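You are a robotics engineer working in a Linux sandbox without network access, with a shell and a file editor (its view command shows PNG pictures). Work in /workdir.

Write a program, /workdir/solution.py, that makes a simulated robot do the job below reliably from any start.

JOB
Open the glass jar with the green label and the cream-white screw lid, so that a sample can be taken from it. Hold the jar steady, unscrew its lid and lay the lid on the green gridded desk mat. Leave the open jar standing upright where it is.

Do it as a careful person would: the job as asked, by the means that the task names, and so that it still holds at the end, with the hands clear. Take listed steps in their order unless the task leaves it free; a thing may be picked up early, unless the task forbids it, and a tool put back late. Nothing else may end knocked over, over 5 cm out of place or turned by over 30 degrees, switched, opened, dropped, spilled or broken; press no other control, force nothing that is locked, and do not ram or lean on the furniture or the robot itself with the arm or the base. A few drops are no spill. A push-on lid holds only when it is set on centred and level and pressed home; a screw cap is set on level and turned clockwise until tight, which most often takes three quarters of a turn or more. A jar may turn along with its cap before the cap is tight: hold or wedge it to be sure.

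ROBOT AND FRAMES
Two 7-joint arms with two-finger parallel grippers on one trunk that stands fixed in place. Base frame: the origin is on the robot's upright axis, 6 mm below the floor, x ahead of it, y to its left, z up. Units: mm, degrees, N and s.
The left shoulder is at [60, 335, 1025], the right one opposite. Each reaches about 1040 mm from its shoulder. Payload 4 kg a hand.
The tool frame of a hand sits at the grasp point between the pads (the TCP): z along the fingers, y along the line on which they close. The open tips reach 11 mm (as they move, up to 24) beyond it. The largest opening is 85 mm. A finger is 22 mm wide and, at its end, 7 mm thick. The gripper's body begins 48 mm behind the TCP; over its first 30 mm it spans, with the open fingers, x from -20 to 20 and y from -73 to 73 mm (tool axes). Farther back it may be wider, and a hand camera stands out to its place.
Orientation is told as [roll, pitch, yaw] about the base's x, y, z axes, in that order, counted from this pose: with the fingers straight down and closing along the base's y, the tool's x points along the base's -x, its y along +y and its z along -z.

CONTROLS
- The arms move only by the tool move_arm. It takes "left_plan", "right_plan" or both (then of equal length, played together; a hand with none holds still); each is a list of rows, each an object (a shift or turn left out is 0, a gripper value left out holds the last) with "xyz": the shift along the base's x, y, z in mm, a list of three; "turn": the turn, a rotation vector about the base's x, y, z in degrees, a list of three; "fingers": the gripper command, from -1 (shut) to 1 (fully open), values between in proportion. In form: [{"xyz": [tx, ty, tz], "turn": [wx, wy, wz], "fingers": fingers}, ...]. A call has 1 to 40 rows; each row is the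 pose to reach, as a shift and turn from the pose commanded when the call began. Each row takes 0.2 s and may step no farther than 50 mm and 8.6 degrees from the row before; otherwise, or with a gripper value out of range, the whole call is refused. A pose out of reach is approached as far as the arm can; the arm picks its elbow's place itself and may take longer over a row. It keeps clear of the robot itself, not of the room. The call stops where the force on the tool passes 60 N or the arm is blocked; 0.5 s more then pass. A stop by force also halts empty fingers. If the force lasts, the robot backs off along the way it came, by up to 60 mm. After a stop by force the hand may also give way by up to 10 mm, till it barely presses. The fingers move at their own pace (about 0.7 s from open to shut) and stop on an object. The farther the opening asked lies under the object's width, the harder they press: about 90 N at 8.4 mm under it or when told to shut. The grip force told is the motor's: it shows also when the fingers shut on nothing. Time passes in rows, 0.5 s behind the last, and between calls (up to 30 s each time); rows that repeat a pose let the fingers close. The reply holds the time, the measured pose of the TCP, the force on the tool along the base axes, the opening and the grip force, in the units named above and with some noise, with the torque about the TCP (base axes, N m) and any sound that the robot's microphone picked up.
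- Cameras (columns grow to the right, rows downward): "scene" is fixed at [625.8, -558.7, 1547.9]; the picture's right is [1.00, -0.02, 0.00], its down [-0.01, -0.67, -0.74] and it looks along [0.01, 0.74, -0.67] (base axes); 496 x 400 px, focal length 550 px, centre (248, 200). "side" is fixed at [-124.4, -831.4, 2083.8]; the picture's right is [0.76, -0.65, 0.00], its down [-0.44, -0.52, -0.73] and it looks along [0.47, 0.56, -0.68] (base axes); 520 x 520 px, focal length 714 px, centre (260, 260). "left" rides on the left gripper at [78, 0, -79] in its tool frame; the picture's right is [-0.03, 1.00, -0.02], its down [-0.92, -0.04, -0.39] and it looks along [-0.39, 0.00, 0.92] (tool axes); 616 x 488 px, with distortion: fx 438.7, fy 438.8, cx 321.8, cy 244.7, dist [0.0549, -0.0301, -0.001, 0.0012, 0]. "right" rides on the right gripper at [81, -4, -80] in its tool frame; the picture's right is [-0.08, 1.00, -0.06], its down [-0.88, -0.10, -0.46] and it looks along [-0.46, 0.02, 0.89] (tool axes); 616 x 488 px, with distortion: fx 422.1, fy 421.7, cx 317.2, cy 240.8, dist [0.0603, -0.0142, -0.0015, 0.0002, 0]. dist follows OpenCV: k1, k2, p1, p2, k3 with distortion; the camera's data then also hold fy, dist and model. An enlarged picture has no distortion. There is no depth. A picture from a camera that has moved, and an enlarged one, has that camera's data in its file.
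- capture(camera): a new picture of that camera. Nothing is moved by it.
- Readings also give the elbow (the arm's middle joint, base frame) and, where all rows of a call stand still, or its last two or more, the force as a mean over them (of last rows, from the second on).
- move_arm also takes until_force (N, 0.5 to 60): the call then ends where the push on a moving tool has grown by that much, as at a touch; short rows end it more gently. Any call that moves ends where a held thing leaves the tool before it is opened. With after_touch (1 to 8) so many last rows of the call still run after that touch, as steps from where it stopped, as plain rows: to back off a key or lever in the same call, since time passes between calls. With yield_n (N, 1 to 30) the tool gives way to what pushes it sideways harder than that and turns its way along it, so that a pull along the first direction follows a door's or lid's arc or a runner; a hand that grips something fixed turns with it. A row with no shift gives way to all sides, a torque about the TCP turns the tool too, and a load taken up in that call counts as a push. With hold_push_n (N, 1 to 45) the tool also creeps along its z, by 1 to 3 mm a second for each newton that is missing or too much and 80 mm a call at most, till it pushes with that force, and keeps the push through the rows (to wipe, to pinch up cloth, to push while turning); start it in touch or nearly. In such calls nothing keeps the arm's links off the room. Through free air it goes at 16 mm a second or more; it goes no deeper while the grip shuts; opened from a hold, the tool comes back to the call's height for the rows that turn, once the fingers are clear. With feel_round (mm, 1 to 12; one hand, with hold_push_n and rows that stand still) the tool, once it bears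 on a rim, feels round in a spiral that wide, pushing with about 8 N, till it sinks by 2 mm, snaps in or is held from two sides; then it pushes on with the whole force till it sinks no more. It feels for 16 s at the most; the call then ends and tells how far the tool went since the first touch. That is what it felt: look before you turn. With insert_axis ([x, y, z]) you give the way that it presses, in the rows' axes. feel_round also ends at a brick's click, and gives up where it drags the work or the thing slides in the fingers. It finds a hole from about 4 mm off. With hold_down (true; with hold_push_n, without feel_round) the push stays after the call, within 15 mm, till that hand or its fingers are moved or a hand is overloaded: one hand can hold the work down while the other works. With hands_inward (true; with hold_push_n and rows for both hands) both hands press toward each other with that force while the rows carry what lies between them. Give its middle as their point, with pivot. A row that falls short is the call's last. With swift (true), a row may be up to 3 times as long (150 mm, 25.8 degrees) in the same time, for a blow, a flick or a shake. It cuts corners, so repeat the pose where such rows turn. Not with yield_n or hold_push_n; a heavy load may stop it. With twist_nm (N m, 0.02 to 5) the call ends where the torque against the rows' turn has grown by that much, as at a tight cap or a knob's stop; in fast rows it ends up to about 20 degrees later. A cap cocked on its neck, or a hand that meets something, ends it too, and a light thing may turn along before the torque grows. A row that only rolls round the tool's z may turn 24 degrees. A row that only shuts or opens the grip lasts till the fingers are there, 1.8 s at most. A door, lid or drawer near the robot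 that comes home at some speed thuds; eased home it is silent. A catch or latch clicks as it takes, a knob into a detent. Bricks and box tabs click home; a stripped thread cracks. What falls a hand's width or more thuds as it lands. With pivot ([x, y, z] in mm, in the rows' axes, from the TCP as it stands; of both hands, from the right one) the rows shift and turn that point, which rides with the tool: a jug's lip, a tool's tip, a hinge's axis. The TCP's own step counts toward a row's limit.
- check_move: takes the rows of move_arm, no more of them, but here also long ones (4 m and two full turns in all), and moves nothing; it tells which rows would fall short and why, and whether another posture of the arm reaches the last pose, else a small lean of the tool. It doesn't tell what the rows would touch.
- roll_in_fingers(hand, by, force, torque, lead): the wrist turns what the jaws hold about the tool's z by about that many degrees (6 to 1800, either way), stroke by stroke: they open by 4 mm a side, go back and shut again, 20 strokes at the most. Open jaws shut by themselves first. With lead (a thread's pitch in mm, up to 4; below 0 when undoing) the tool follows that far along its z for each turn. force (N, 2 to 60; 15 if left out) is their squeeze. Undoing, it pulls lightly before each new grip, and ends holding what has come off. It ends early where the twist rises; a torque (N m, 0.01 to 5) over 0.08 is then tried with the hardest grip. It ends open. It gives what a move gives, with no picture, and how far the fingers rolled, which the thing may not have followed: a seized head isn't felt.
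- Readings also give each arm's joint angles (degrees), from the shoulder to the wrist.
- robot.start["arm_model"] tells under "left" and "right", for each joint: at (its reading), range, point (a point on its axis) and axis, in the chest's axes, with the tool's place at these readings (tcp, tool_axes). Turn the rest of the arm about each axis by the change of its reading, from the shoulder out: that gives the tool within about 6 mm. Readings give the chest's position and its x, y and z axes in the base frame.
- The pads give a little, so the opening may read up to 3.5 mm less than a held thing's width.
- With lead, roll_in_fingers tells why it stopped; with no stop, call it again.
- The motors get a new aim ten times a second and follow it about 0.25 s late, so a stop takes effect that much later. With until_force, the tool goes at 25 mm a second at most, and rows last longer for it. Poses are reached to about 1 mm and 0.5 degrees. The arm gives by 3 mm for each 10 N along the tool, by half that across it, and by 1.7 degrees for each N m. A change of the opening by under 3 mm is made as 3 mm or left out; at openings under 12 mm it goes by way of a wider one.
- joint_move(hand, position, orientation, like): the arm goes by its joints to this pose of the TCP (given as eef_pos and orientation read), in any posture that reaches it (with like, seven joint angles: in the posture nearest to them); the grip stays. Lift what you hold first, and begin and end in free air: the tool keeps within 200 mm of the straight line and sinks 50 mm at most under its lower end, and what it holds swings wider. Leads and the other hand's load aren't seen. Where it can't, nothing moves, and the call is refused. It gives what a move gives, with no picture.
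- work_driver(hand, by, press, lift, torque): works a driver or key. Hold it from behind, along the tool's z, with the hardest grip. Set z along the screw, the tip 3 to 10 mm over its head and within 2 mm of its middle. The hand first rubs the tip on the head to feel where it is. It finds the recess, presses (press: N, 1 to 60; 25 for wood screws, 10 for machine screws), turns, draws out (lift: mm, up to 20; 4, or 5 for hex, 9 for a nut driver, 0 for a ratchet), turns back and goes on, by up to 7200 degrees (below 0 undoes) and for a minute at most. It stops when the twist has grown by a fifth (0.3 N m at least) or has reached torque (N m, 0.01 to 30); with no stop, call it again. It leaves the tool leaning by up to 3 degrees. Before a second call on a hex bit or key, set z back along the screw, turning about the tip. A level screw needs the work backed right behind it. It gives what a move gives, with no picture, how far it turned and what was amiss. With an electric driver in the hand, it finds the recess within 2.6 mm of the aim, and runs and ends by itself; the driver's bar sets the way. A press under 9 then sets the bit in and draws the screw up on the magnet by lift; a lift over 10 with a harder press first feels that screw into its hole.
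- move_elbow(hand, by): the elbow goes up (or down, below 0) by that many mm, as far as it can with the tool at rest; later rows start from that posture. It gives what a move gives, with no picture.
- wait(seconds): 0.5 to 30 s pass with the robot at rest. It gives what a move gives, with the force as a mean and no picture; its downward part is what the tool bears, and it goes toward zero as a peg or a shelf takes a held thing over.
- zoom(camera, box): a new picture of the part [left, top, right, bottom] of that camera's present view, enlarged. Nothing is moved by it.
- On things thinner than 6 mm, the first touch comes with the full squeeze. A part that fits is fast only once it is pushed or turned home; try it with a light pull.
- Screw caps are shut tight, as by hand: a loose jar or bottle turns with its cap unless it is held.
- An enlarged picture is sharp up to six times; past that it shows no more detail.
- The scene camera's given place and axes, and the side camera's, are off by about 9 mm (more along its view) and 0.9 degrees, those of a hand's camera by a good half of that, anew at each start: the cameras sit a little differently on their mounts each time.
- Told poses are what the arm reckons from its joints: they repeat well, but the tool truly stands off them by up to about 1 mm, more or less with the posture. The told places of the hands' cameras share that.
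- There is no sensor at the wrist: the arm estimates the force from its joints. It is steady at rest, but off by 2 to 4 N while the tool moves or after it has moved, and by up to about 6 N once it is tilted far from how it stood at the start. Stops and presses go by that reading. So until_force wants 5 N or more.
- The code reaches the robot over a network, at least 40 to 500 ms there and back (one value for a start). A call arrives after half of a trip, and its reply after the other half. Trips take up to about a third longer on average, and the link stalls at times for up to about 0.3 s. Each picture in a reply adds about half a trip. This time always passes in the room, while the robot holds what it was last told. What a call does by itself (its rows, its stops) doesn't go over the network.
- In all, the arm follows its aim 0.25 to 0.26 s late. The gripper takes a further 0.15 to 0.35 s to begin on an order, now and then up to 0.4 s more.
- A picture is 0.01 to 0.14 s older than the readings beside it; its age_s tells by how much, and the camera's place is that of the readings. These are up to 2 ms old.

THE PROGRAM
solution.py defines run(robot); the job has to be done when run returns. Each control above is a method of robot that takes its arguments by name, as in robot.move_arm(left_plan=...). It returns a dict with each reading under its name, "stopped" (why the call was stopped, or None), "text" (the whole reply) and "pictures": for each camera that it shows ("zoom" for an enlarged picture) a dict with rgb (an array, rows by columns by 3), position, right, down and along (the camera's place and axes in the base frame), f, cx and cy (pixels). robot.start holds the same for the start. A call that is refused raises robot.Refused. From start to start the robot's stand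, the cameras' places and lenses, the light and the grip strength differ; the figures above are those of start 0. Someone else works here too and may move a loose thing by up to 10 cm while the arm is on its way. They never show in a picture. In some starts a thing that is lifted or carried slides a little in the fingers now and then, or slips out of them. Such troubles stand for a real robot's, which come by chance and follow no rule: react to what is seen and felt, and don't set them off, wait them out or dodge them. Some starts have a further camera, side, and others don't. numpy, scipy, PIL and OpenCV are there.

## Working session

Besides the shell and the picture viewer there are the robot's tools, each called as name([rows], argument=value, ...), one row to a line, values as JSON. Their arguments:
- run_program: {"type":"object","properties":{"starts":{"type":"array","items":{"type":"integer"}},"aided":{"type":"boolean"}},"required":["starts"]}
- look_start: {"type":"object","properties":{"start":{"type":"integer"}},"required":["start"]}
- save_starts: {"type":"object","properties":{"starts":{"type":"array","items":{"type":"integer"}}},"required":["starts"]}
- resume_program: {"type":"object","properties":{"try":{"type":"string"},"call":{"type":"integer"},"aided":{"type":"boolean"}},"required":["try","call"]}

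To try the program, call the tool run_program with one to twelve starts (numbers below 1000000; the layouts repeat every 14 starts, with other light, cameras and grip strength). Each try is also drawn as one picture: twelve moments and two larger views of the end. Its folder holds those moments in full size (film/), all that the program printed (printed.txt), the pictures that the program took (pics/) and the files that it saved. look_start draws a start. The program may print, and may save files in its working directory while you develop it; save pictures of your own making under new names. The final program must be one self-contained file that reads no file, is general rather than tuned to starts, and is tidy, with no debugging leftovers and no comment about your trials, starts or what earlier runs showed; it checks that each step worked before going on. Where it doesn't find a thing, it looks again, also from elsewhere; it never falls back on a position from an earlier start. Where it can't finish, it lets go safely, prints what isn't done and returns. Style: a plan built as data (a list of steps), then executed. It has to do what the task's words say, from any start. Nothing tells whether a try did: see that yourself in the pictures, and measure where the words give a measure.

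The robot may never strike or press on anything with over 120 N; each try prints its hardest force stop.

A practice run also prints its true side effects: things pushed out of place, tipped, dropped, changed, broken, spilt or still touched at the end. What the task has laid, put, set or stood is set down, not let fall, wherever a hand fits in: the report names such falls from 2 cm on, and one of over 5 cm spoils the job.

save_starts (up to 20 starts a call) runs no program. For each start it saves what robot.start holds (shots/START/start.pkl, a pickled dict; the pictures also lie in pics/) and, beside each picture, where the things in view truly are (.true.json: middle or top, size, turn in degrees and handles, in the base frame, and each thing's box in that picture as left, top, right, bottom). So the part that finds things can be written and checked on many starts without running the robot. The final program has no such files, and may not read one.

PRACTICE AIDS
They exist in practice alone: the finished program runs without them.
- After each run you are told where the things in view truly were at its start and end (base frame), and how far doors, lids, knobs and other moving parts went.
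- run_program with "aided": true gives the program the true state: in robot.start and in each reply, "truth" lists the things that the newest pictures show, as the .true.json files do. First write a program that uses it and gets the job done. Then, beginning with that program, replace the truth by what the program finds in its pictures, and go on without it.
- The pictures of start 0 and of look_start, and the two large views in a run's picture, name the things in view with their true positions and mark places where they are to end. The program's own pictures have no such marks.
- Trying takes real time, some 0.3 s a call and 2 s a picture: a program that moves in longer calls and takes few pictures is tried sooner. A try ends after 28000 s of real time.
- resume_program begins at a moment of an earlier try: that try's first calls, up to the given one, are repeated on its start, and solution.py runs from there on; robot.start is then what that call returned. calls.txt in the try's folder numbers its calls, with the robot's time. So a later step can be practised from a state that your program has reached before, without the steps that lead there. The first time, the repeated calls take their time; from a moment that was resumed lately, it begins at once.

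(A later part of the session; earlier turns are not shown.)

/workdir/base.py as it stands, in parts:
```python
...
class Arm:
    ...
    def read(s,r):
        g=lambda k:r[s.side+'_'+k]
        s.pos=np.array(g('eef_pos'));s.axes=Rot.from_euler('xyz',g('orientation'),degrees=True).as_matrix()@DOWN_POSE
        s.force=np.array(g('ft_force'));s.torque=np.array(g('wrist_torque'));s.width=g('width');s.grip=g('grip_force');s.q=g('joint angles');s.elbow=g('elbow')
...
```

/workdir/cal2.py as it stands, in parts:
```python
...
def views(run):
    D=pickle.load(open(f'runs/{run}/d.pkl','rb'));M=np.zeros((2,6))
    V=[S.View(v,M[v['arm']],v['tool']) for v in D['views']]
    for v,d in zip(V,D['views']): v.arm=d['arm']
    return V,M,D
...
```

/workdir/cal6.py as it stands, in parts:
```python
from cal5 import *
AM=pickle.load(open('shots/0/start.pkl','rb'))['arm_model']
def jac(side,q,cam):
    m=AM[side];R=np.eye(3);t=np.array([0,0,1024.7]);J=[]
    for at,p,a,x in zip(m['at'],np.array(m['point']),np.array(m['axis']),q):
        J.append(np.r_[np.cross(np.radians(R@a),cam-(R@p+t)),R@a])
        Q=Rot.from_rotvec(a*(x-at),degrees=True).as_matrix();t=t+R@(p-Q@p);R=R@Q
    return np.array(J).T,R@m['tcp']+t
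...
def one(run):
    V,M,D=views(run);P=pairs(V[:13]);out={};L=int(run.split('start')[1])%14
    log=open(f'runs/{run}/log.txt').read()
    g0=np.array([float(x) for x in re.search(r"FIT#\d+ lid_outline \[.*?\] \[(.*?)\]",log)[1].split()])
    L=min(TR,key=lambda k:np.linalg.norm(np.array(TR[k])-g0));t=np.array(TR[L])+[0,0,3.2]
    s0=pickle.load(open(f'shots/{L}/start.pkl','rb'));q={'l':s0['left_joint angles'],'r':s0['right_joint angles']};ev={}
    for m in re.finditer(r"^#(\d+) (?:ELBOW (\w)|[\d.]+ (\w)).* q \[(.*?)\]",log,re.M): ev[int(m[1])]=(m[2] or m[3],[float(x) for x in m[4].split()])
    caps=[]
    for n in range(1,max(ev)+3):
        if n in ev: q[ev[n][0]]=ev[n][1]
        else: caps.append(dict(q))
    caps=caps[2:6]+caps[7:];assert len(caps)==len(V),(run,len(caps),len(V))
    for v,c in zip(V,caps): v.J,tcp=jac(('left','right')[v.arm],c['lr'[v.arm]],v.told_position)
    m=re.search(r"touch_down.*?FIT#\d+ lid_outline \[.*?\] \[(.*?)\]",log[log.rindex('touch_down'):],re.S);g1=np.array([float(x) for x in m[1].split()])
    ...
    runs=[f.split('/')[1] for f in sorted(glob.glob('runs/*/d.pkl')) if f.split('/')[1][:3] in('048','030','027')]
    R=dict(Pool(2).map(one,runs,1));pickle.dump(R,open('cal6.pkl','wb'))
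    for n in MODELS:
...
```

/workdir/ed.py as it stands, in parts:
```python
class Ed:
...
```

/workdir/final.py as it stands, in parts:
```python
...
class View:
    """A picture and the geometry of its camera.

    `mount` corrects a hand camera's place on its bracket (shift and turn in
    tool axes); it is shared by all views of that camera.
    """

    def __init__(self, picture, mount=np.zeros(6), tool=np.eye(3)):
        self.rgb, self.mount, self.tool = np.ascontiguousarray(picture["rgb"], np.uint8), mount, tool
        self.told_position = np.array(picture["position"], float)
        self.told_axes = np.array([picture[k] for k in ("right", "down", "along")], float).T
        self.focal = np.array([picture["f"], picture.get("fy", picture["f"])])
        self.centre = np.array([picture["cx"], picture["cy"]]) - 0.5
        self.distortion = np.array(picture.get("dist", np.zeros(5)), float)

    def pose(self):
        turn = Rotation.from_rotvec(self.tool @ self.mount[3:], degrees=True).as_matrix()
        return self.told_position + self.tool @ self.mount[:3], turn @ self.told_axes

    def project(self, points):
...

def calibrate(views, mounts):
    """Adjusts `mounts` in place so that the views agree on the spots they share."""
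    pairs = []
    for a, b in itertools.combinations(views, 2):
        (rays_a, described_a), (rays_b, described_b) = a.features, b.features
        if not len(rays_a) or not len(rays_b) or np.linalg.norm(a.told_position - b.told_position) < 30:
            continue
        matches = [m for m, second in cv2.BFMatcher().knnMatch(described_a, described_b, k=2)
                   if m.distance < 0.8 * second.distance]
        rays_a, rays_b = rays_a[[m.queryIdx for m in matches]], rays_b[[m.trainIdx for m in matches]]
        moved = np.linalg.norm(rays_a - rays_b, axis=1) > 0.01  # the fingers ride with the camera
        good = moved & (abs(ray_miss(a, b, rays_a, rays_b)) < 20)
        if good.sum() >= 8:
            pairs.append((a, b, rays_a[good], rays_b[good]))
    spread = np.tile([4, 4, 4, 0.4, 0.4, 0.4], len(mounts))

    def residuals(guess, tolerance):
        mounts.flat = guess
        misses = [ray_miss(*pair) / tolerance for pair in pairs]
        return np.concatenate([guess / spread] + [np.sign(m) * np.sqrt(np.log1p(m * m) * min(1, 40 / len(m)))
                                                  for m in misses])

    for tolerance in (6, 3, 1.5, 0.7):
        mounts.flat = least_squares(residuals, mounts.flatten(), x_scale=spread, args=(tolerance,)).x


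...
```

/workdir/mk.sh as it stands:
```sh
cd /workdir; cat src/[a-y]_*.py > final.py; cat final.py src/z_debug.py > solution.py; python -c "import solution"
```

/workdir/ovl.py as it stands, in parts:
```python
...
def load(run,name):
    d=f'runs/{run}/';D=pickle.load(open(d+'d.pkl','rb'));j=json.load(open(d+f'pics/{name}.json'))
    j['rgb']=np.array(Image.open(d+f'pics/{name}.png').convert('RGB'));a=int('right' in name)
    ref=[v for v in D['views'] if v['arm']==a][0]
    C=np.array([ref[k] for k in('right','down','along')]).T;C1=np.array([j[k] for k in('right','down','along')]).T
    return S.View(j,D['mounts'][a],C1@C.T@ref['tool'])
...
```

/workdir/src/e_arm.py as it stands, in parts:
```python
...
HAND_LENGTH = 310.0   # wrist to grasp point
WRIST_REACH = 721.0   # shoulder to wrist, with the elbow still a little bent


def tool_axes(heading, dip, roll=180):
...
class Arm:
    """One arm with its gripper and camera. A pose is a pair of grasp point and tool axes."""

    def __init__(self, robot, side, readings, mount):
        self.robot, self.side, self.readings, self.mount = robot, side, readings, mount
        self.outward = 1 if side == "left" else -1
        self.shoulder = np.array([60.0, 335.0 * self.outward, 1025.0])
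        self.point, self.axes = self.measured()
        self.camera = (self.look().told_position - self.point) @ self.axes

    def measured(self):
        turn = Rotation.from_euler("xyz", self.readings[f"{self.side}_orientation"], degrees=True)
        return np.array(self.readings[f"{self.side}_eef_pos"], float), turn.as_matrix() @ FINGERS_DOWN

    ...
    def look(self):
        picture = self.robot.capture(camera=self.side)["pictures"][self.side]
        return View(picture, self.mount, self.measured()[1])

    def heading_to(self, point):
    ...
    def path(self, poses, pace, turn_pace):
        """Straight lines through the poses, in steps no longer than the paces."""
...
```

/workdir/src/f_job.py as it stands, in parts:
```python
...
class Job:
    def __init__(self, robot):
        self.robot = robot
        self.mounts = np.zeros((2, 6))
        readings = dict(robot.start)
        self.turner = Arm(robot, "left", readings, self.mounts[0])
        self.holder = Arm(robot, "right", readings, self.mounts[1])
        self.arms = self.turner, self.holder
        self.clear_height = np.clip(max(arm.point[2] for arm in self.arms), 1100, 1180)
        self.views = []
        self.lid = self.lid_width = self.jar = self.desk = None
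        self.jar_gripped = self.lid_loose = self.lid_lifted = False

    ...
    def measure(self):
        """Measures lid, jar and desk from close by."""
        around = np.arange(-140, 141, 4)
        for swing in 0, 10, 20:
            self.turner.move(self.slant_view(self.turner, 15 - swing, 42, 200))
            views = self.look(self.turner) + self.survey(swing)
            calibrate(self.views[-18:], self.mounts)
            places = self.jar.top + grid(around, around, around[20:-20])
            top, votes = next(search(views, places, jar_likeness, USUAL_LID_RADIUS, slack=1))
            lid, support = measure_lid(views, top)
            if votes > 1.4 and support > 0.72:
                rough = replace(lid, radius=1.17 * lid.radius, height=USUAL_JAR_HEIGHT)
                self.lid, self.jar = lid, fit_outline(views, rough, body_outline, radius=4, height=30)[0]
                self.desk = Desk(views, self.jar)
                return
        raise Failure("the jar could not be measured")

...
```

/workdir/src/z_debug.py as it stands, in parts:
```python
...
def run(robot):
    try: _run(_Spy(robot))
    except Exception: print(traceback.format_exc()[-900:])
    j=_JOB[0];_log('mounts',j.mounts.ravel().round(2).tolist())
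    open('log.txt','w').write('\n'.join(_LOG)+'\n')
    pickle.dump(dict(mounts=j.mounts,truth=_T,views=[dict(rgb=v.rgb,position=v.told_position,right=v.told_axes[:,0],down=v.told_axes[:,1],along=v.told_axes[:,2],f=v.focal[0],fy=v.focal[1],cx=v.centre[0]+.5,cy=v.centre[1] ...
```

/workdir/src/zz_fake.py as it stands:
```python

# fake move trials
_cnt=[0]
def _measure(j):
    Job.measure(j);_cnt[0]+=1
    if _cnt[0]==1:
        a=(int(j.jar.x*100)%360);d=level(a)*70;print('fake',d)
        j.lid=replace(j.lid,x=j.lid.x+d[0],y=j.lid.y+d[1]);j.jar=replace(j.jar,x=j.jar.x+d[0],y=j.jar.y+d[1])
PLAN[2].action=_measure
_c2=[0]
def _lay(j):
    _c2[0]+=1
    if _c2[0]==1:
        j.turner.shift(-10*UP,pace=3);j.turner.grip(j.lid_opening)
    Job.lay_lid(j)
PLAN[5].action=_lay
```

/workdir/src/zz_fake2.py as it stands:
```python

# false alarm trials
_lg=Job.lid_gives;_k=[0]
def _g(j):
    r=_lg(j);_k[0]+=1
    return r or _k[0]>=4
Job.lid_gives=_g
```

```bash
cd /workdir && cp final.py final_v4.py && python - <<'E'
import pickle,numpy as np
R=pickle.load(open('cal6.pkl','rb'));print([(r,round(R[r]['j06'][6],2)) for r in R if R[r]['j06'][6]<0.9])
from ed import Ed
with Ed('b_view.py') as rep:
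    rep('''    `mount` corrects a hand camera's place on its bracket (shift and turn in
    tool axes); it is shared by all views of that camera.
''','''    `errors` are those of the arm that carries the camera, shared by all its views;
    `leverage` tells how far each of them shifts and turns the camera in this one.
''')
    rep('''    def __init__(self, picture, mount=np.zeros(6), tool=np.eye(3)):
        self.rgb, self.mount, self.tool = np.ascontiguousarray(picture["rgb"], np.uint8), mount, tool
''','''    def __init__(self, picture, errors=np.zeros(6), leverage=np.eye(6)):
        self.rgb, self.errors, self.leverage = np.ascontiguousarray(picture["rgb"], np.uint8), errors, leverage
''')
    rep('''        turn = Rotation.from_rotvec(self.tool @ self.mount[3:], degrees=True).as_matrix()
        return self.told_position + self.tool @ self.mount[:3], turn @ self.told_axes
''','''        shift, turn = (self.leverage @ self.errors).reshape(2, 3)
        return self.told_position + shift, Rotation.from_rotvec(turn, degrees=True).as_matrix() @ self.told_axes
''')
    rep('''def calibrate(views, mounts):
    """Adjusts `mounts` in place so that the views agree on the spots they share."""
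''','''def calibrate(views, errors, usual):
    """Adjusts each arm's `errors` in place, within about the `usual` sizes, so that the views agree on shared spots."""
''')
    rep('''np.tile([4, 4, 4, 0.4, 0.4, 0.4], len(mounts))''','np.tile(usual, len(errors))')
    rep('mounts.flat = guess','errors.flat = guess')
    rep('''mounts.flat = least_squares(residuals, mounts.flatten(), x_scale=spread, args=(tolerance,)).x''',
        '''errors.flat = least_squares(residuals, errors.flatten(), x_scale=spread, ftol=1e-4, args=(tolerance,)).x''')
with Ed('e_arm.py') as rep:
    rep('''with the elbow still a little bent
''','''with the elbow still a little bent
USUAL_ERRORS = [4] * 3 + [0.4] * 3 + [0.05] * 7   # shift and turn of the camera on its bracket, offsets of the joints
''')
    rep('''readings, mount):
        self.robot, self.side, self.readings, self.mount = robot, side, readings, mount
''','''readings, errors):
        self.robot, self.side, self.readings, self.errors = robot, side, readings, errors
''')
    rep('''        return View(picture, self.mount, self.measured()[1])
''','''        return View(picture, self.errors, self.leverage(np.array(picture["position"])))

    def leverage(self, eye):
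        """How the camera at `eye` shifts and turns with each of the arm's errors, in the present posture."""
        model, angles = self.robot.start["arm_model"][self.side], self.readings[f"{self.side}_joint angles"]
        origin, link = np.array(self.readings["chest position"]), np.array(self.readings["chest axes"]).T
        columns = [np.kron(np.eye(2), self.measured()[1])]
        for point, axis, at, angle in zip(np.array(model["point"]), np.array(model["axis"]), model["at"], angles):
            columns.append(np.r_[np.cross(np.radians(link @ axis), eye - origin - link @ point), link @ axis])
            turn = Rotation.from_rotvec(axis * (angle - at), degrees=True).as_matrix()
            origin, link = origin + link @ (point - turn @ point), link @ turn
        return np.column_stack(columns)
''')
with Ed('f_job.py') as rep:
    rep('self.mounts = np.zeros((2, 6))','self.errors = np.zeros((2, len(USUAL_ERRORS)))')
    rep('self.mounts[0]','self.errors[0]');rep('self.mounts[1]','self.errors[1]')
    rep('self.views[-18:], self.mounts)','self.views[-18:], self.errors, USUAL_ERRORS)')
with Ed('z_debug.py') as rep:
    rep.s=rep.s.replace('j.mounts','j.errors').replace('v.mount,','v.errors,').replace('tool=v.tool','leverage=v.leverage')
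E
sh mk.sh; grep -n "mount\|\.tool\b" solution.py | cut -c1-120; awk 'length>120' final.py; python - <<'E'
import pickle,numpy as np,sys
sys.path.insert(0,'/workdir')
import final as S
np.set_printoptions(suppress=True,precision=2,linewidth=200)
s=pickle.load(open('shots/3/start.pkl','rb'))
class R:
    start=s
    def capture(self,camera): return s
a=S.Arm(R(),'right',dict(s),np.zeros(13));a.readings['right_joint angles']=[-1,46,-12,76,-63,30,93];L=a.leverage(np.array([781.,-104,1086]))
AM=pickle.load(open('shots/0/start.pkl','rb'))['arm_model']
src=open('cal6.py').read();from scipy.spatial.transform import Rotation as Rot;exec(src[src.index('def jac'):src.index('MODELS')])
J,t=jac('right',[-1,46,-12,76,-63,30,93],np.array([781.,-104,1086]));print(L.shape,abs(L[:,6:]-J).max(),t)
E
```

```text
[('048_start45026', np.float64(0.46))]
1028:    j=_JOB[0];_log('mounts',j.errors.ravel().round(2).tolist())
1030:    pickle.dump(dict(mounts=j.errors,truth=_T,views=[dict(rgb=v.rgb,position=v.told_position,right=v.told_axes[:,0]
(6, 13) 0.003404869036401248 [793.28 -85.91 980.8 ]
```

```bash
cd /workdir && grep -A40 touch_down runs/048_start45026/log.txt | grep "FIT\|SEARCH" | tr -s ' ' | cut -c1-130 | head -8; cat src/zz_drop.py src/zz_fake.py src/zz_fake2.py | grep -n "holds_\|mount"
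```

```text
 SEARCH [700. 91.6 755.1] 1.73
 SEARCH [ 703. -163.4 755.1] 1.27
 FIT#165 lid_outline ['x', 'y', 'z'] [ 704.3 -164.6 761.3] [70.2 16.4] moved [ 1.3 -1.1 6.1] q 0.42
 SEARCH [949. 121.6 755.1] 0.77
 FIT#165 lid_outline ['x', 'y', 'z'] [942.7 117.9 753.7] [70.2 16.4] moved [-6.2 -3.7 -1.5] q 0.25
 SEARCH [670. 1.6 878.7] 0.70
 FIT#165 lid_outline ['x', 'y', 'z'] [673.5 -1.3 872.7] [70.2 16.4] moved [ 3.6 -2.9 -6. ] q 0.43
 SEARCH [847. 184.6 746.1] 0.66
28:    pickle.dump(dict(mounts=j.mounts,truth=_T,views=[dict(rgb=v.rgb,position=v.told_position,right=v.told_axes[:,0],down=v.told_axes[:,1],along=v.told_axes[:,2],f=v.focal[0],fy=v.focal[1],cx=v.centre[0]+.5,cy=v.centre[1]+.5,dist=v.distortion,tool=v.tool,arm=int(np.shares_memory(v.mount,j.mounts[1]))) for v in j.views[-20:]]),open('d.pkl','wb'))
```

run_program(starts=[43014,22409,60004,61013])

```text
start 43014: the program ran to its end; ended at 235 s after 179 calls; force stops 0; side effects: none; picture: runs/049_start43014/film.png
truly, at the start (base frame, mm): mayonnaise jar middle [896.0, 12.0, 799.0], turned -48.0 degrees; key case middle [696.0, 388.0, 1143.0], turned -48.0 degrees; pocket notebook middle [620.0, 278.0, 751.0], turned -40.0 degrees; pocket notebook middle [618.0, 281.0, 742.0], turned -48.0 degrees; pocket notebook middle [615.0, 283.0, 733.0], turned -56.0 degrees; desk thermometer middle [713.0, 128.0, 748.0], turned -48.0 degrees; cord sample ring middle [595.0, 421.0, 1445.0], turned -48.0 degrees; coiled headphone lead middle [775.0, 459.0, 1098.0], turned -48.0 degrees
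truly, at the end (base frame, mm): mayonnaise jar middle [901.0, 12.0, 799.0], turned -44.0 degrees; keyboard space key middle [953.0, 157.0, 857.0], slid to -0.0 (shut 0.0, open 2.0); lid middle [833.0, 87.0, 739.0], turned -103.0 degrees; desk thermometer middle [713.0, 128.0, 748.0], turned -48.0 degrees; keyboard x key middle [931.0, 215.0, 857.0], slid to -0.0 (shut 0.0, open 2.0); keyboard c key middle [942.0, 202.0, 857.0], slid to -0.0 (shut 0.0, open 2.0); keyboard w key middle [919.0, 228.0, 857.0], slid to -0.0 (shut 0.0, open 2.0); keyboard v key middle [954.0, 189.0, 857.0], slid to -0.0 (shut 0.0, open 2.0); folded glasses middle [740.0, 172.0, 749.0], turned -43.0 degrees; keyboard b key middle [966.0, 176.0, 857.0], slid to -0.0 (shut 0.0, open 2.0); keyboard n key middle [978.0, 163.0, 857.0], slid to -0.0 (shut 0.0, open 2.0); keyboard d key middle [952.0, 218.0, 857.0], slid to -0.0 (shut 0.0, open 2.0); keyboard s key middle [940.0, 231.0, 857.0], slid to -0.0 (shut 0.0, open 2.0); keyboard f key middle [963.0, 205.0, 857.0], slid to -0.0 (shut 0.0, open 2.0); keyboard q key middle [928.0, 244.0, 857.0], slid to -0.0 (shut 0.0, open 2.0); keyboard g key middle [975.0, 192.0, 857.0], slid to -0.0 (shut 0.0, open 2.0)
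truly, parts that move: keyboard space key slides from 0 (shut) to 2 (open) mm: -0 at the start, -0 to -0 on the way, -0 at the end; keyboard x key slides from 0 (shut) to 2 (open) mm: -0 at the start, -0 to -0 on the way, -0 at the end; keyboard c key slides from 0 (shut) to 2 (open) mm: -0 at the start, -0 to -0 on the way, -0 at the end; keyboard w key slides from 0 (shut) to 2 (open) mm: -0 at the start, -0 to -0 on the way, -0 at the end; keyboard v key slides from 0 (shut) to 2 (open) mm: -0 at the start, -0 to -0 on the way, -0 at the end; keyboard b key slides from 0 (shut) to 2 (open) mm: -0 at the start, -0 to -0 on the way, -0 at the end; keyboard n key slides from 0 (shut) to 2 (open) mm: -0 at the start, -0 to -0 on the way, -0 at the end; keyboard d key slides from 0 (shut) to 2 (open) mm: -0 at the start, -0 to -0 on the way, -0 at the end
Done: the jar stands open and its lid lies on the mat.

start 22409: the program ran to its end; ended at 247 s after 163 calls; force stops 0; side effects: none; picture: runs/049_start22409/film.png
truly, at the start (base frame, mm): mayonnaise jar middle [808.0, 19.0, 836.0], turned -84.0 degrees; colour pencil middle [780.0, -344.0, 770.0], turned 178.0 degrees; lid middle [808.0, 19.0, 891.0], turned -84.0 degrees; computer mouse middle [841.0, -115.0, 794.0], turned -14.0 degrees; desk thermometer middle [722.0, 230.0, 783.0], turned -84.0 degrees; gridded desk mat middle [840.0, -124.0, 766.0], turned -84.0 degrees; colour pencil middle [821.0, -382.0, 770.0], turned 162.0 degrees
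truly, at the end (base frame, mm): mayonnaise jar middle [807.0, 19.0, 836.0], turned -83.0 degrees; computer mouse middle [841.0, -115.0, 794.0], turned -14.0 degrees; drawing tablet middle [841.0, -70.0, 772.0], turned -83.0 degrees; lid middle [782.0, 127.0, 775.0], turned -180.0 degrees; gridded desk mat middle [840.0, -124.0, 766.0], turned -84.0 degrees; desk thermometer middle [722.0, 230.0, 783.0], turned -84.0 degrees; keyboard space key middle [945.0, 108.0, 900.0], slid to -0.0 (shut 0.0, open 2.0); folded glasses middle [772.0, 251.0, 786.0], turned -79.0 degrees; keyboard b key middle [968.0, 116.0, 900.0], slid to -0.0 (shut 0.0, open 2.0); keyboard n key middle [970.0, 98.0, 900.0], slid to -0.0 (shut 0.0, open 2.0); keyboard v key middle [965.0, 135.0, 900.0], slid to -0.0 (shut 0.0, open 2.0); keyboard c key middle [963.0, 153.0, 900.0], slid to -0.0 (shut 0.0, open 2.0); keyboard scan key middle [1018.0, -80.0, 900.0], slid to -0.0 (shut 0.0, open 2.0); keyboard middle [991.0, 25.0, 891.0], turned -84.0 degrees; keyboard x key middle [961.0, 171.0, 900.0], slid to -0.0 (shut 0.0, open 2.0); keyboard m key middle [995.0, 32.0, 900.0], slid to -0.0 (shut 0.0, open 2.0)
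truly, parts that move: desk lamp head turns from -70 (shut) to 15 (open) degrees: -0 at the start, -0 to -0 on the way, -0 at the end; keyboard space key slides from 0 (shut) to 2 (open) mm: -0 at the start, -0 to -0 on the way, -0 at the end; keyboard n key slides from 0 (shut) to 2 (open) mm: -0 at the start, -0 to -0 on the way, -0 at the end; keyboard v key slides from 0 (shut) to 2 (open) mm: -0 at the start, -0 to -0 on the way, -0 at the end; keyboard j key slides from 0 (shut) to 2 (open) mm: -0 at the start, -0 to -0 on the way, -0 at the end; keyboard k key slides from 0 (shut) to 2 (open) mm: -0 at the start, -0 to -0 on the way, -0 at the end; keyboard l key slides from 0 (shut) to 2 (open) mm: -0 at the start, -0 to -0 on the way, -0 at the end; keyboard g key slides from 0 (shut) to 2 (open) mm: -0 at the start, -0 to -0 on the way, -0 at the end
Done: the jar stands open and its lid lies on the mat.

start 60004: the program ran to its end; ended at 267 s after 166 calls; force stops 0; side effects: none; picture: runs/049_start60004/film.png
truly, at the start (base frame, mm): mayonnaise jar middle [859.0, -45.0, 836.0], turned -49.0 degrees; key case middle [654.0, 345.0, 1194.0], turned -49.0 degrees; pocket notebook middle [575.0, 232.0, 788.0], turned -41.0 degrees; pocket notebook middle [573.0, 235.0, 778.0], turned -49.0 degrees; pocket notebook middle [570.0, 238.0, 769.0], turned -57.0 degrees; coiled headphone lead middle [738.0, 418.0, 1146.0], turned -49.0 degrees; desk thermometer middle [672.0, 64.0, 786.0], turned -39.0 degrees; lid middle [859.0, -45.0, 892.0], turned -49.0 degrees; crumpled tissue middle [698.0, 271.0, 792.0], its own corners [[651.0, 327.0, 797.0], [671.0, 303.0, 772.0], [735.0, 216.0, 785.0], [708.0, 210.0, 816.0]],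 27% lying open; folded glasses middle [699.0, 121.0, 783.0], turned -44.0 degrees; coiled phone lead middle [713.0, 236.0, 774.0], turned -49.0 degrees
truly, at the end (base frame, mm): mayonnaise jar middle [859.0, -45.0, 836.0], turned -49.0 degrees; keyboard space key middle [919.0, 104.0, 897.0], slid to -0.0 (shut 0.0, open 2.0); lid middle [781.0, 34.0, 775.0], turned -125.0 degrees; desk thermometer middle [672.0, 64.0, 786.0], turned -39.0 degrees; keyboard x key middle [896.0, 164.0, 897.0], slid to -0.0 (shut 0.0, open 2.0); keyboard c key middle [908.0, 151.0, 897.0], slid to -0.0 (shut 0.0, open 2.0); keyboard w key middle [884.0, 178.0, 897.0], slid to -0.0 (shut 0.0, open 2.0); keyboard v key middle [920.0, 137.0, 897.0], slid to -0.0 (shut 0.0, open 2.0); keyboard b key middle [933.0, 123.0, 897.0], slid to -0.0 (shut 0.0, open 2.0); folded glasses middle [699.0, 121.0, 783.0], turned -44.0 degrees; keyboard n key middle [945.0, 110.0, 897.0], slid to -0.0 (shut 0.0, open 2.0); keyboard d key middle [918.0, 167.0, 897.0], slid to -0.0 (shut 0.0, open 2.0); keyboard s key middle [906.0, 181.0, 897.0], slid to -0.0 (shut 0.0, open 2.0); keyboard f key middle [930.0, 153.0, 897.0], slid to -0.0 (shut 0.0, open 2.0); keyboard q key middle [894.0, 194.0, 897.0], slid to -0.0 (shut 0.0, open 2.0); pin box lid middle [803.0, 194.0, 826.0], turned -34.0 degrees
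truly, parts that move: keyboard w key slides from 0 (shut) to 2 (open) mm: -0 at the start, -0 to -0 on the way, -0 at the end; keyboard x key slides from 0 (shut) to 2 (open) mm: -0 at the start, -0 to -0 on the way, -0 at the end; keyboard space key slides from 0 (shut) to 2 (open) mm: -0 at the start, -0 to -0 on the way, -0 at the end; keyboard c key slides from 0 (shut) to 2 (open) mm: -0 at the start, -0 to -0 on the way, -0 at the end; keyboard v key slides from 0 (shut) to 2 (open) mm: -0 at the start, -0 to -0 on the way, -0 at the end; keyboard b key slides from 0 (shut) to 2 (open) mm: -0 at the start, -0 to -0 on the way, -0 at the end; keyboard n key slides from 0 (shut) to 2 (open) mm: -0 at the start, -0 to -0 on the way, -0 at the end; keyboard d key slides from 0 (shut) to 2 (open) mm: -0 at the start, -0 to -0 on the way, -0 at the end
Done: the jar stands open and its lid lies on the mat.

start 61013: the program ran to its end; ended at 222 s after 169 calls; force stops 0; side effects: none; picture: runs/049_start61013/film.png
truly, at the start (base frame, mm): mayonnaise jar middle [767.0, -4.0, 792.0], turned -52.0 degrees; key case middle [591.0, 381.0, 1138.0], turned -52.0 degrees; desk thermometer middle [592.0, 122.0, 746.0], turned -52.0 degrees; folded glasses middle [623.0, 164.0, 745.0], turned -47.0 degrees; pocket notebook middle [509.0, 277.0, 745.0], turned -44.0 degrees; pocket notebook middle [507.0, 280.0, 737.0], turned -52.0 degrees; pocket notebook middle [505.0, 282.0, 729.0], turned -60.0 degrees; pin box lid middle [718.0, 222.0, 786.0], turned -52.0 degrees; crumpled tissue middle [593.0, 310.0, 748.0], its own corners [[568.0, 357.0, 734.0], [613.0, 343.0, 728.0], [566.0, 253.0, 759.0], [547.0, 300.0, 746.0]], 33% lying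 open; coiled phone lead middle [642.0, 273.0, 735.0], turned -52.0 degrees; keyboard w key middle [803.0, 209.0, 853.0], slid to -0.0 (shut 0.0, open 2.0); pin box middle [718.0, 222.0, 758.0], turned -52.0 degrees; coiled headphone lead middle [675.0, 447.0, 1092.0], turned -52.0 degrees; felt pen middle [669.0, 406.0, 826.0], turned -50.0 degrees; keyboard x key middle [814.0, 195.0, 853.0], slid to -0.0 (shut 0.0, open 2.0); felt pen middle [687.0, 387.0, 815.0], turned -49.0 degrees
truly, at the end (base frame, mm): mayonnaise jar middle [767.0, -4.0, 792.0], turned -51.0 degrees; lid middle [693.0, 77.0, 735.0], turned -128.0 degrees; desk thermometer middle [592.0, 122.0, 746.0], turned -52.0 degrees; keyboard space key middle [833.0, 136.0, 853.0], slid to -0.0 (shut 0.0, open 2.0); folded glasses middle [623.0, 164.0, 745.0], turned -47.0 degrees; keyboard x key middle [814.0, 195.0, 853.0], slid to -0.0 (shut 0.0, open 2.0); keyboard c key middle [825.0, 182.0, 853.0], slid to -0.0 (shut 0.0, open 2.0); keyboard w key middle [803.0, 209.0, 853.0], slid to -0.0 (shut 0.0, open 2.0); keyboard v key middle [836.0, 168.0, 853.0], slid to -0.0 (shut 0.0, open 2.0); keyboard b key middle [847.0, 154.0, 853.0], slid to -0.0 (shut 0.0, open 2.0); pin box lid middle [718.0, 222.0, 786.0], turned -52.0 degrees; keyboard n key middle [858.0, 140.0, 853.0], slid to -0.0 (shut 0.0, open 2.0); keyboard s key middle [824.0, 210.0, 853.0], slid to -0.0 (shut 0.0, open 2.0); keyboard d key middle [835.0, 197.0, 853.0], slid to -0.0 (shut 0.0, open 2.0); keyboard q key middle [813.0, 224.0, 853.0], slid to -0.0 (shut 0.0, open 2.0); keyboard f key middle [846.0, 183.0, 853.0], slid to -0.0 (shut 0.0, open 2.0)
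truly, parts that move: keyboard w key slides from 0 (shut) to 2 (open) mm: -0 at the start, -0 to -0 on the way, -0 at the end; keyboard x key slides from 0 (shut) to 2 (open) mm: -0 at the start, -0 to -0 on the way, -0 at the end; keyboard q key slides from 0 (shut) to 2 (open) mm: -0 at the start, -0 to -0 on the way, -0 at the end; keyboard c key slides from 0 (shut) to 2 (open) mm: -0 at the start, -0 to -0 on the way, -0 at the end; keyboard s key slides from 0 (shut) to 2 (open) mm: -0 at the start, -0 to -0 on the way, -0 at the end; keyboard space key slides from 0 (shut) to 2 (open) mm: -0 at the start, -0 to -0 on the way, -0 at the end; keyboard v key slides from 0 (shut) to 2 (open) mm: -0 at the start, -0 to -0 on the way, -0 at the end; keyboard a key slides from 0 (shut) to 2 (open) mm: -0 at the start, -0 to -0 on the way, -0 at the end
Done: the jar stands open and its lid lies on the mat.
```

```bash
cd /workdir && python st.py 049 | cut -c1-160; for r in runs/049*; do echo $r $(grep FIT $r/log.txt | grep -o "q [0-9.]*$" | cut -c3- | sed -n '6,13p;$p' | tr '\n' ' '); done; python - <<'E'
import json,glob
for s in (0,14,4,18):
    for f in sorted(glob.glob(f'shots/{s}/pics/*.true.json')):
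        j=json.load(open(f));j=j if isinstance(j,list) else j.get('things',j)
        r=[(t['name'],t['centre'],t['yaw']) for t in j if t['name'].startswith('pin box')]
        if r: print(s,r);break
E
```

```text
049_start22409 L9 head ('-58', '-16') str 7 ey 337.0 q3 -12.0 q6 -44.0 ow (78.7, 78.7) F 10 dip ['60'] share ['78.7'] gap [-0.5] []  
049_start43014 L6 head ('-51', '-21') str 9 ey 368.0 q3 -34.0 q6 -32.0 ow (72.4, 70.8) F 10 dip ['50'] share ['99.5'] gap [0.9] []  
049_start60004 L0 head ('-51', '-19') str 9 ey 280.0 q3 -11.0 q6 -30.0 ow (82.9, 82.9) F 11 dip ['52'] share ['84.3'] gap [-1.8] []  
049_start61013 L1 head ('-55', '-16') str 8 ey 238.0 q3 1.0 q6 -48.0 ow (73.2, 73.2) F 10 dip ['60'] share ['80.1'] gap [-0.1] []  
runs/049_start22409 1.00 1.00 1.00 0.97 0.82 0.75 0.75 0.94 1.00
runs/049_start43014 0.94 0.99 0.93 0.89 0.90 0.77 0.80 1.00 0.99
runs/049_start60004 0.85 0.96 0.89 0.93 0.86 0.77 0.85 1.00 0.98
runs/049_start61013 0.89 0.99 0.96 0.93 1.00 0.88 0.88 1.00 0.98
4 [('pin box lid', [786.0, 134.0, 827.0], -39.0), ('pin box', [786.0, 134.0, 798.0], -39.0)]
```

View /workdir/runs/049_start60004/film.png

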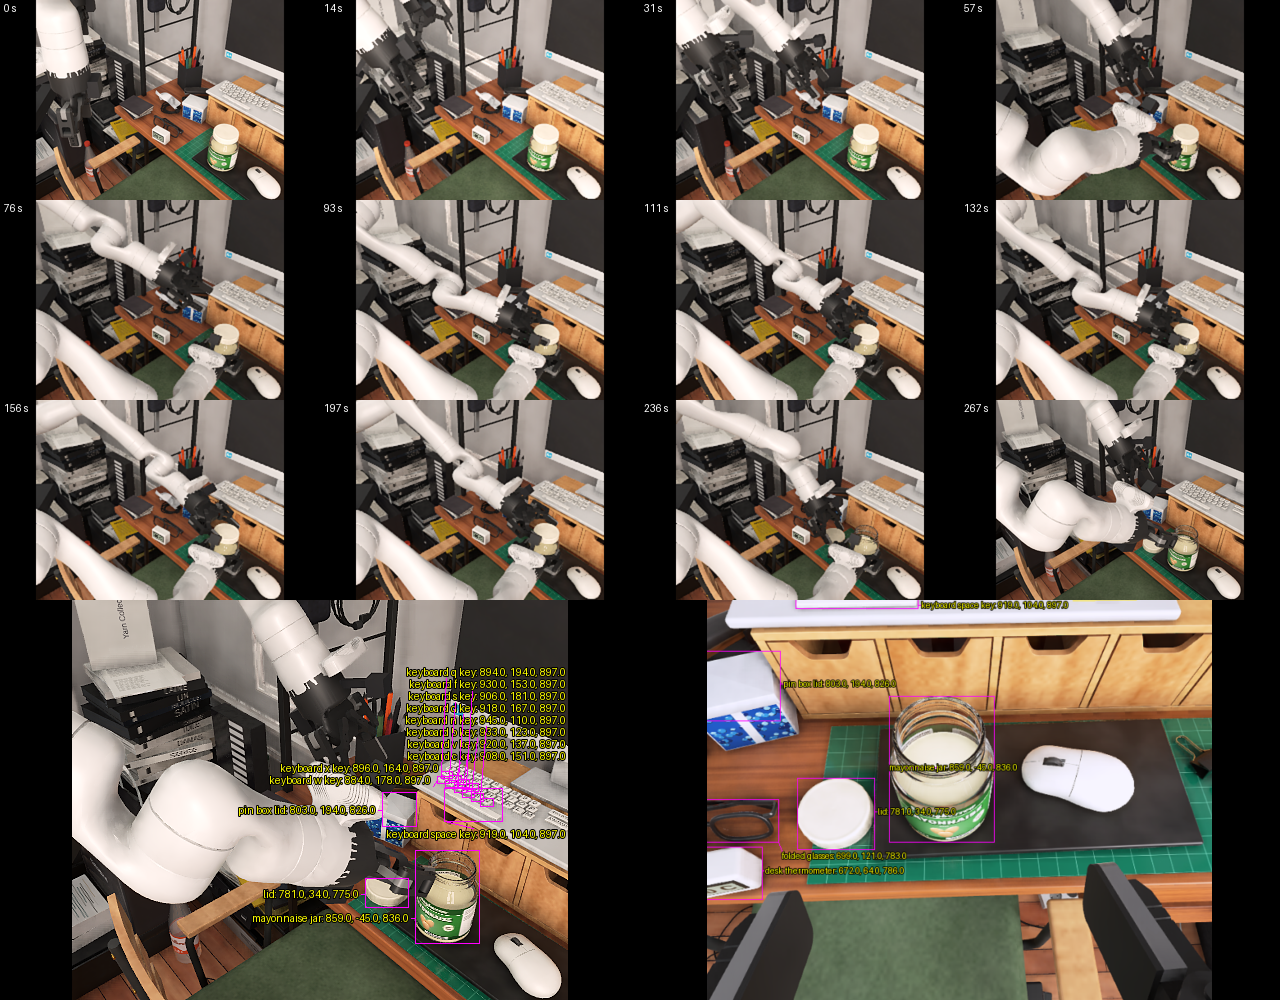

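```bash
cd /workdir && cat > solution.py <<'E'
def run(robot):
    for c in 'left','right','scene':
        print([(t['name'],t['centre'],t['yaw']) for t in robot.capture(camera=c).get('truth') or [] if t['name'].startswith('pin box')])
E
```

```text
(no output)
```

resume_program(try="049_start60004", call=23, aided=true)

```text
start 60004: the program ran to its end; ended at 32 s after 3 calls; force stops 0; side effects: none; picture: runs/050_start60004/film.png
truly, at the start (base frame, mm): mayonnaise jar middle [859.0, -45.0, 836.0], turned -49.0 degrees; key case middle [654.0, 345.0, 1194.0], turned -49.0 degrees; pocket notebook middle [575.0, 232.0, 788.0], turned -41.0 degrees; pocket notebook middle [573.0, 235.0, 778.0], turned -49.0 degrees; pocket notebook middle [570.0, 238.0, 769.0], turned -57.0 degrees; coiled headphone lead middle [738.0, 418.0, 1146.0], turned -49.0 degrees; desk thermometer middle [672.0, 64.0, 786.0], turned -39.0 degrees; lid middle [859.0, -45.0, 892.0], turned -49.0 degrees; crumpled tissue middle [698.0, 271.0, 792.0], its own corners [[651.0, 327.0, 797.0], [671.0, 303.0, 772.0], [735.0, 216.0, 785.0], [708.0, 210.0, 816.0]], 27% lying open; folded glasses middle [699.0, 121.0, 783.0], turned -44.0 degrees; coiled phone lead middle [713.0, 236.0, 774.0], turned -49.0 degrees
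truly, at the end (base frame, mm): mayonnaise jar middle [859.0, -45.0, 836.0], turned -49.0 degrees; lid middle [859.0, -45.0, 892.0], turned -49.0 degrees; desk thermometer middle [672.0, 64.0, 786.0], turned -39.0 degrees; keyboard space key middle [919.0, 104.0, 897.0], slid to -0.0 (shut 0.0, open 2.0); folded glasses middle [699.0, 121.0, 783.0], turned -44.0 degrees; keyboard c key middle [908.0, 151.0, 897.0], slid to -0.0 (shut 0.0, open 2.0); keyboard v key middle [920.0, 137.0, 897.0], slid to -0.0 (shut 0.0, open 2.0); keyboard x key middle [896.0, 164.0, 897.0], slid to -0.0 (shut 0.0, open 2.0); keyboard b key middle [933.0, 123.0, 897.0], slid to -0.0 (shut 0.0, open 2.0); keyboard w key middle [884.0, 178.0, 897.0], slid to -0.0 (shut 0.0, open 2.0); keyboard n key middle [945.0, 110.0, 897.0], slid to -0.0 (shut 0.0, open 2.0); keyboard d key middle [918.0, 167.0, 897.0], slid to -0.0 (shut 0.0, open 2.0); keyboard f key middle [930.0, 153.0, 897.0], slid to -0.0 (shut 0.0, open 2.0); keyboard s key middle [906.0, 181.0, 897.0], slid to -0.0 (shut 0.0, open 2.0); keyboard g key middle [942.0, 140.0, 897.0], slid to -0.0 (shut 0.0, open 2.0); pin box lid middle [803.0, 194.0, 826.0], turned -34.0 degrees
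truly, parts that move: keyboard w key slides from 0 (shut) to 2 (open) mm: -0 at the start, -0 to -0 on the way, -0 at the end; keyboard x key slides from 0 (shut) to 2 (open) mm: -0 at the start, -0 to -0 on the way, -0 at the end; keyboard space key slides from 0 (shut) to 2 (open) mm: -0 at the start, -0 to -0 on the way, -0 at the end; keyboard c key slides from 0 (shut) to 2 (open) mm: -0 at the start, -0 to -0 on the way, -0 at the end; keyboard v key slides from 0 (shut) to 2 (open) mm: -0 at the start, -0 to -0 on the way, -0 at the end; keyboard b key slides from 0 (shut) to 2 (open) mm: -0 at the start, -0 to -0 on the way, -0 at the end; keyboard n key slides from 0 (shut) to 2 (open) mm: -0 at the start, -0 to -0 on the way, -0 at the end; keyboard d key slides from 0 (shut) to 2 (open) mm: -0 at the start, -0 to -0 on the way, -0 at the end
[('pin box lid', [803.0, 194.0, 826.0], -34.0)]
[('pin box lid', [803.0, 194.0, 826.0], -34.0)]
[('pin box lid', [803.0, 194.0, 826.0], -34.0)]
```

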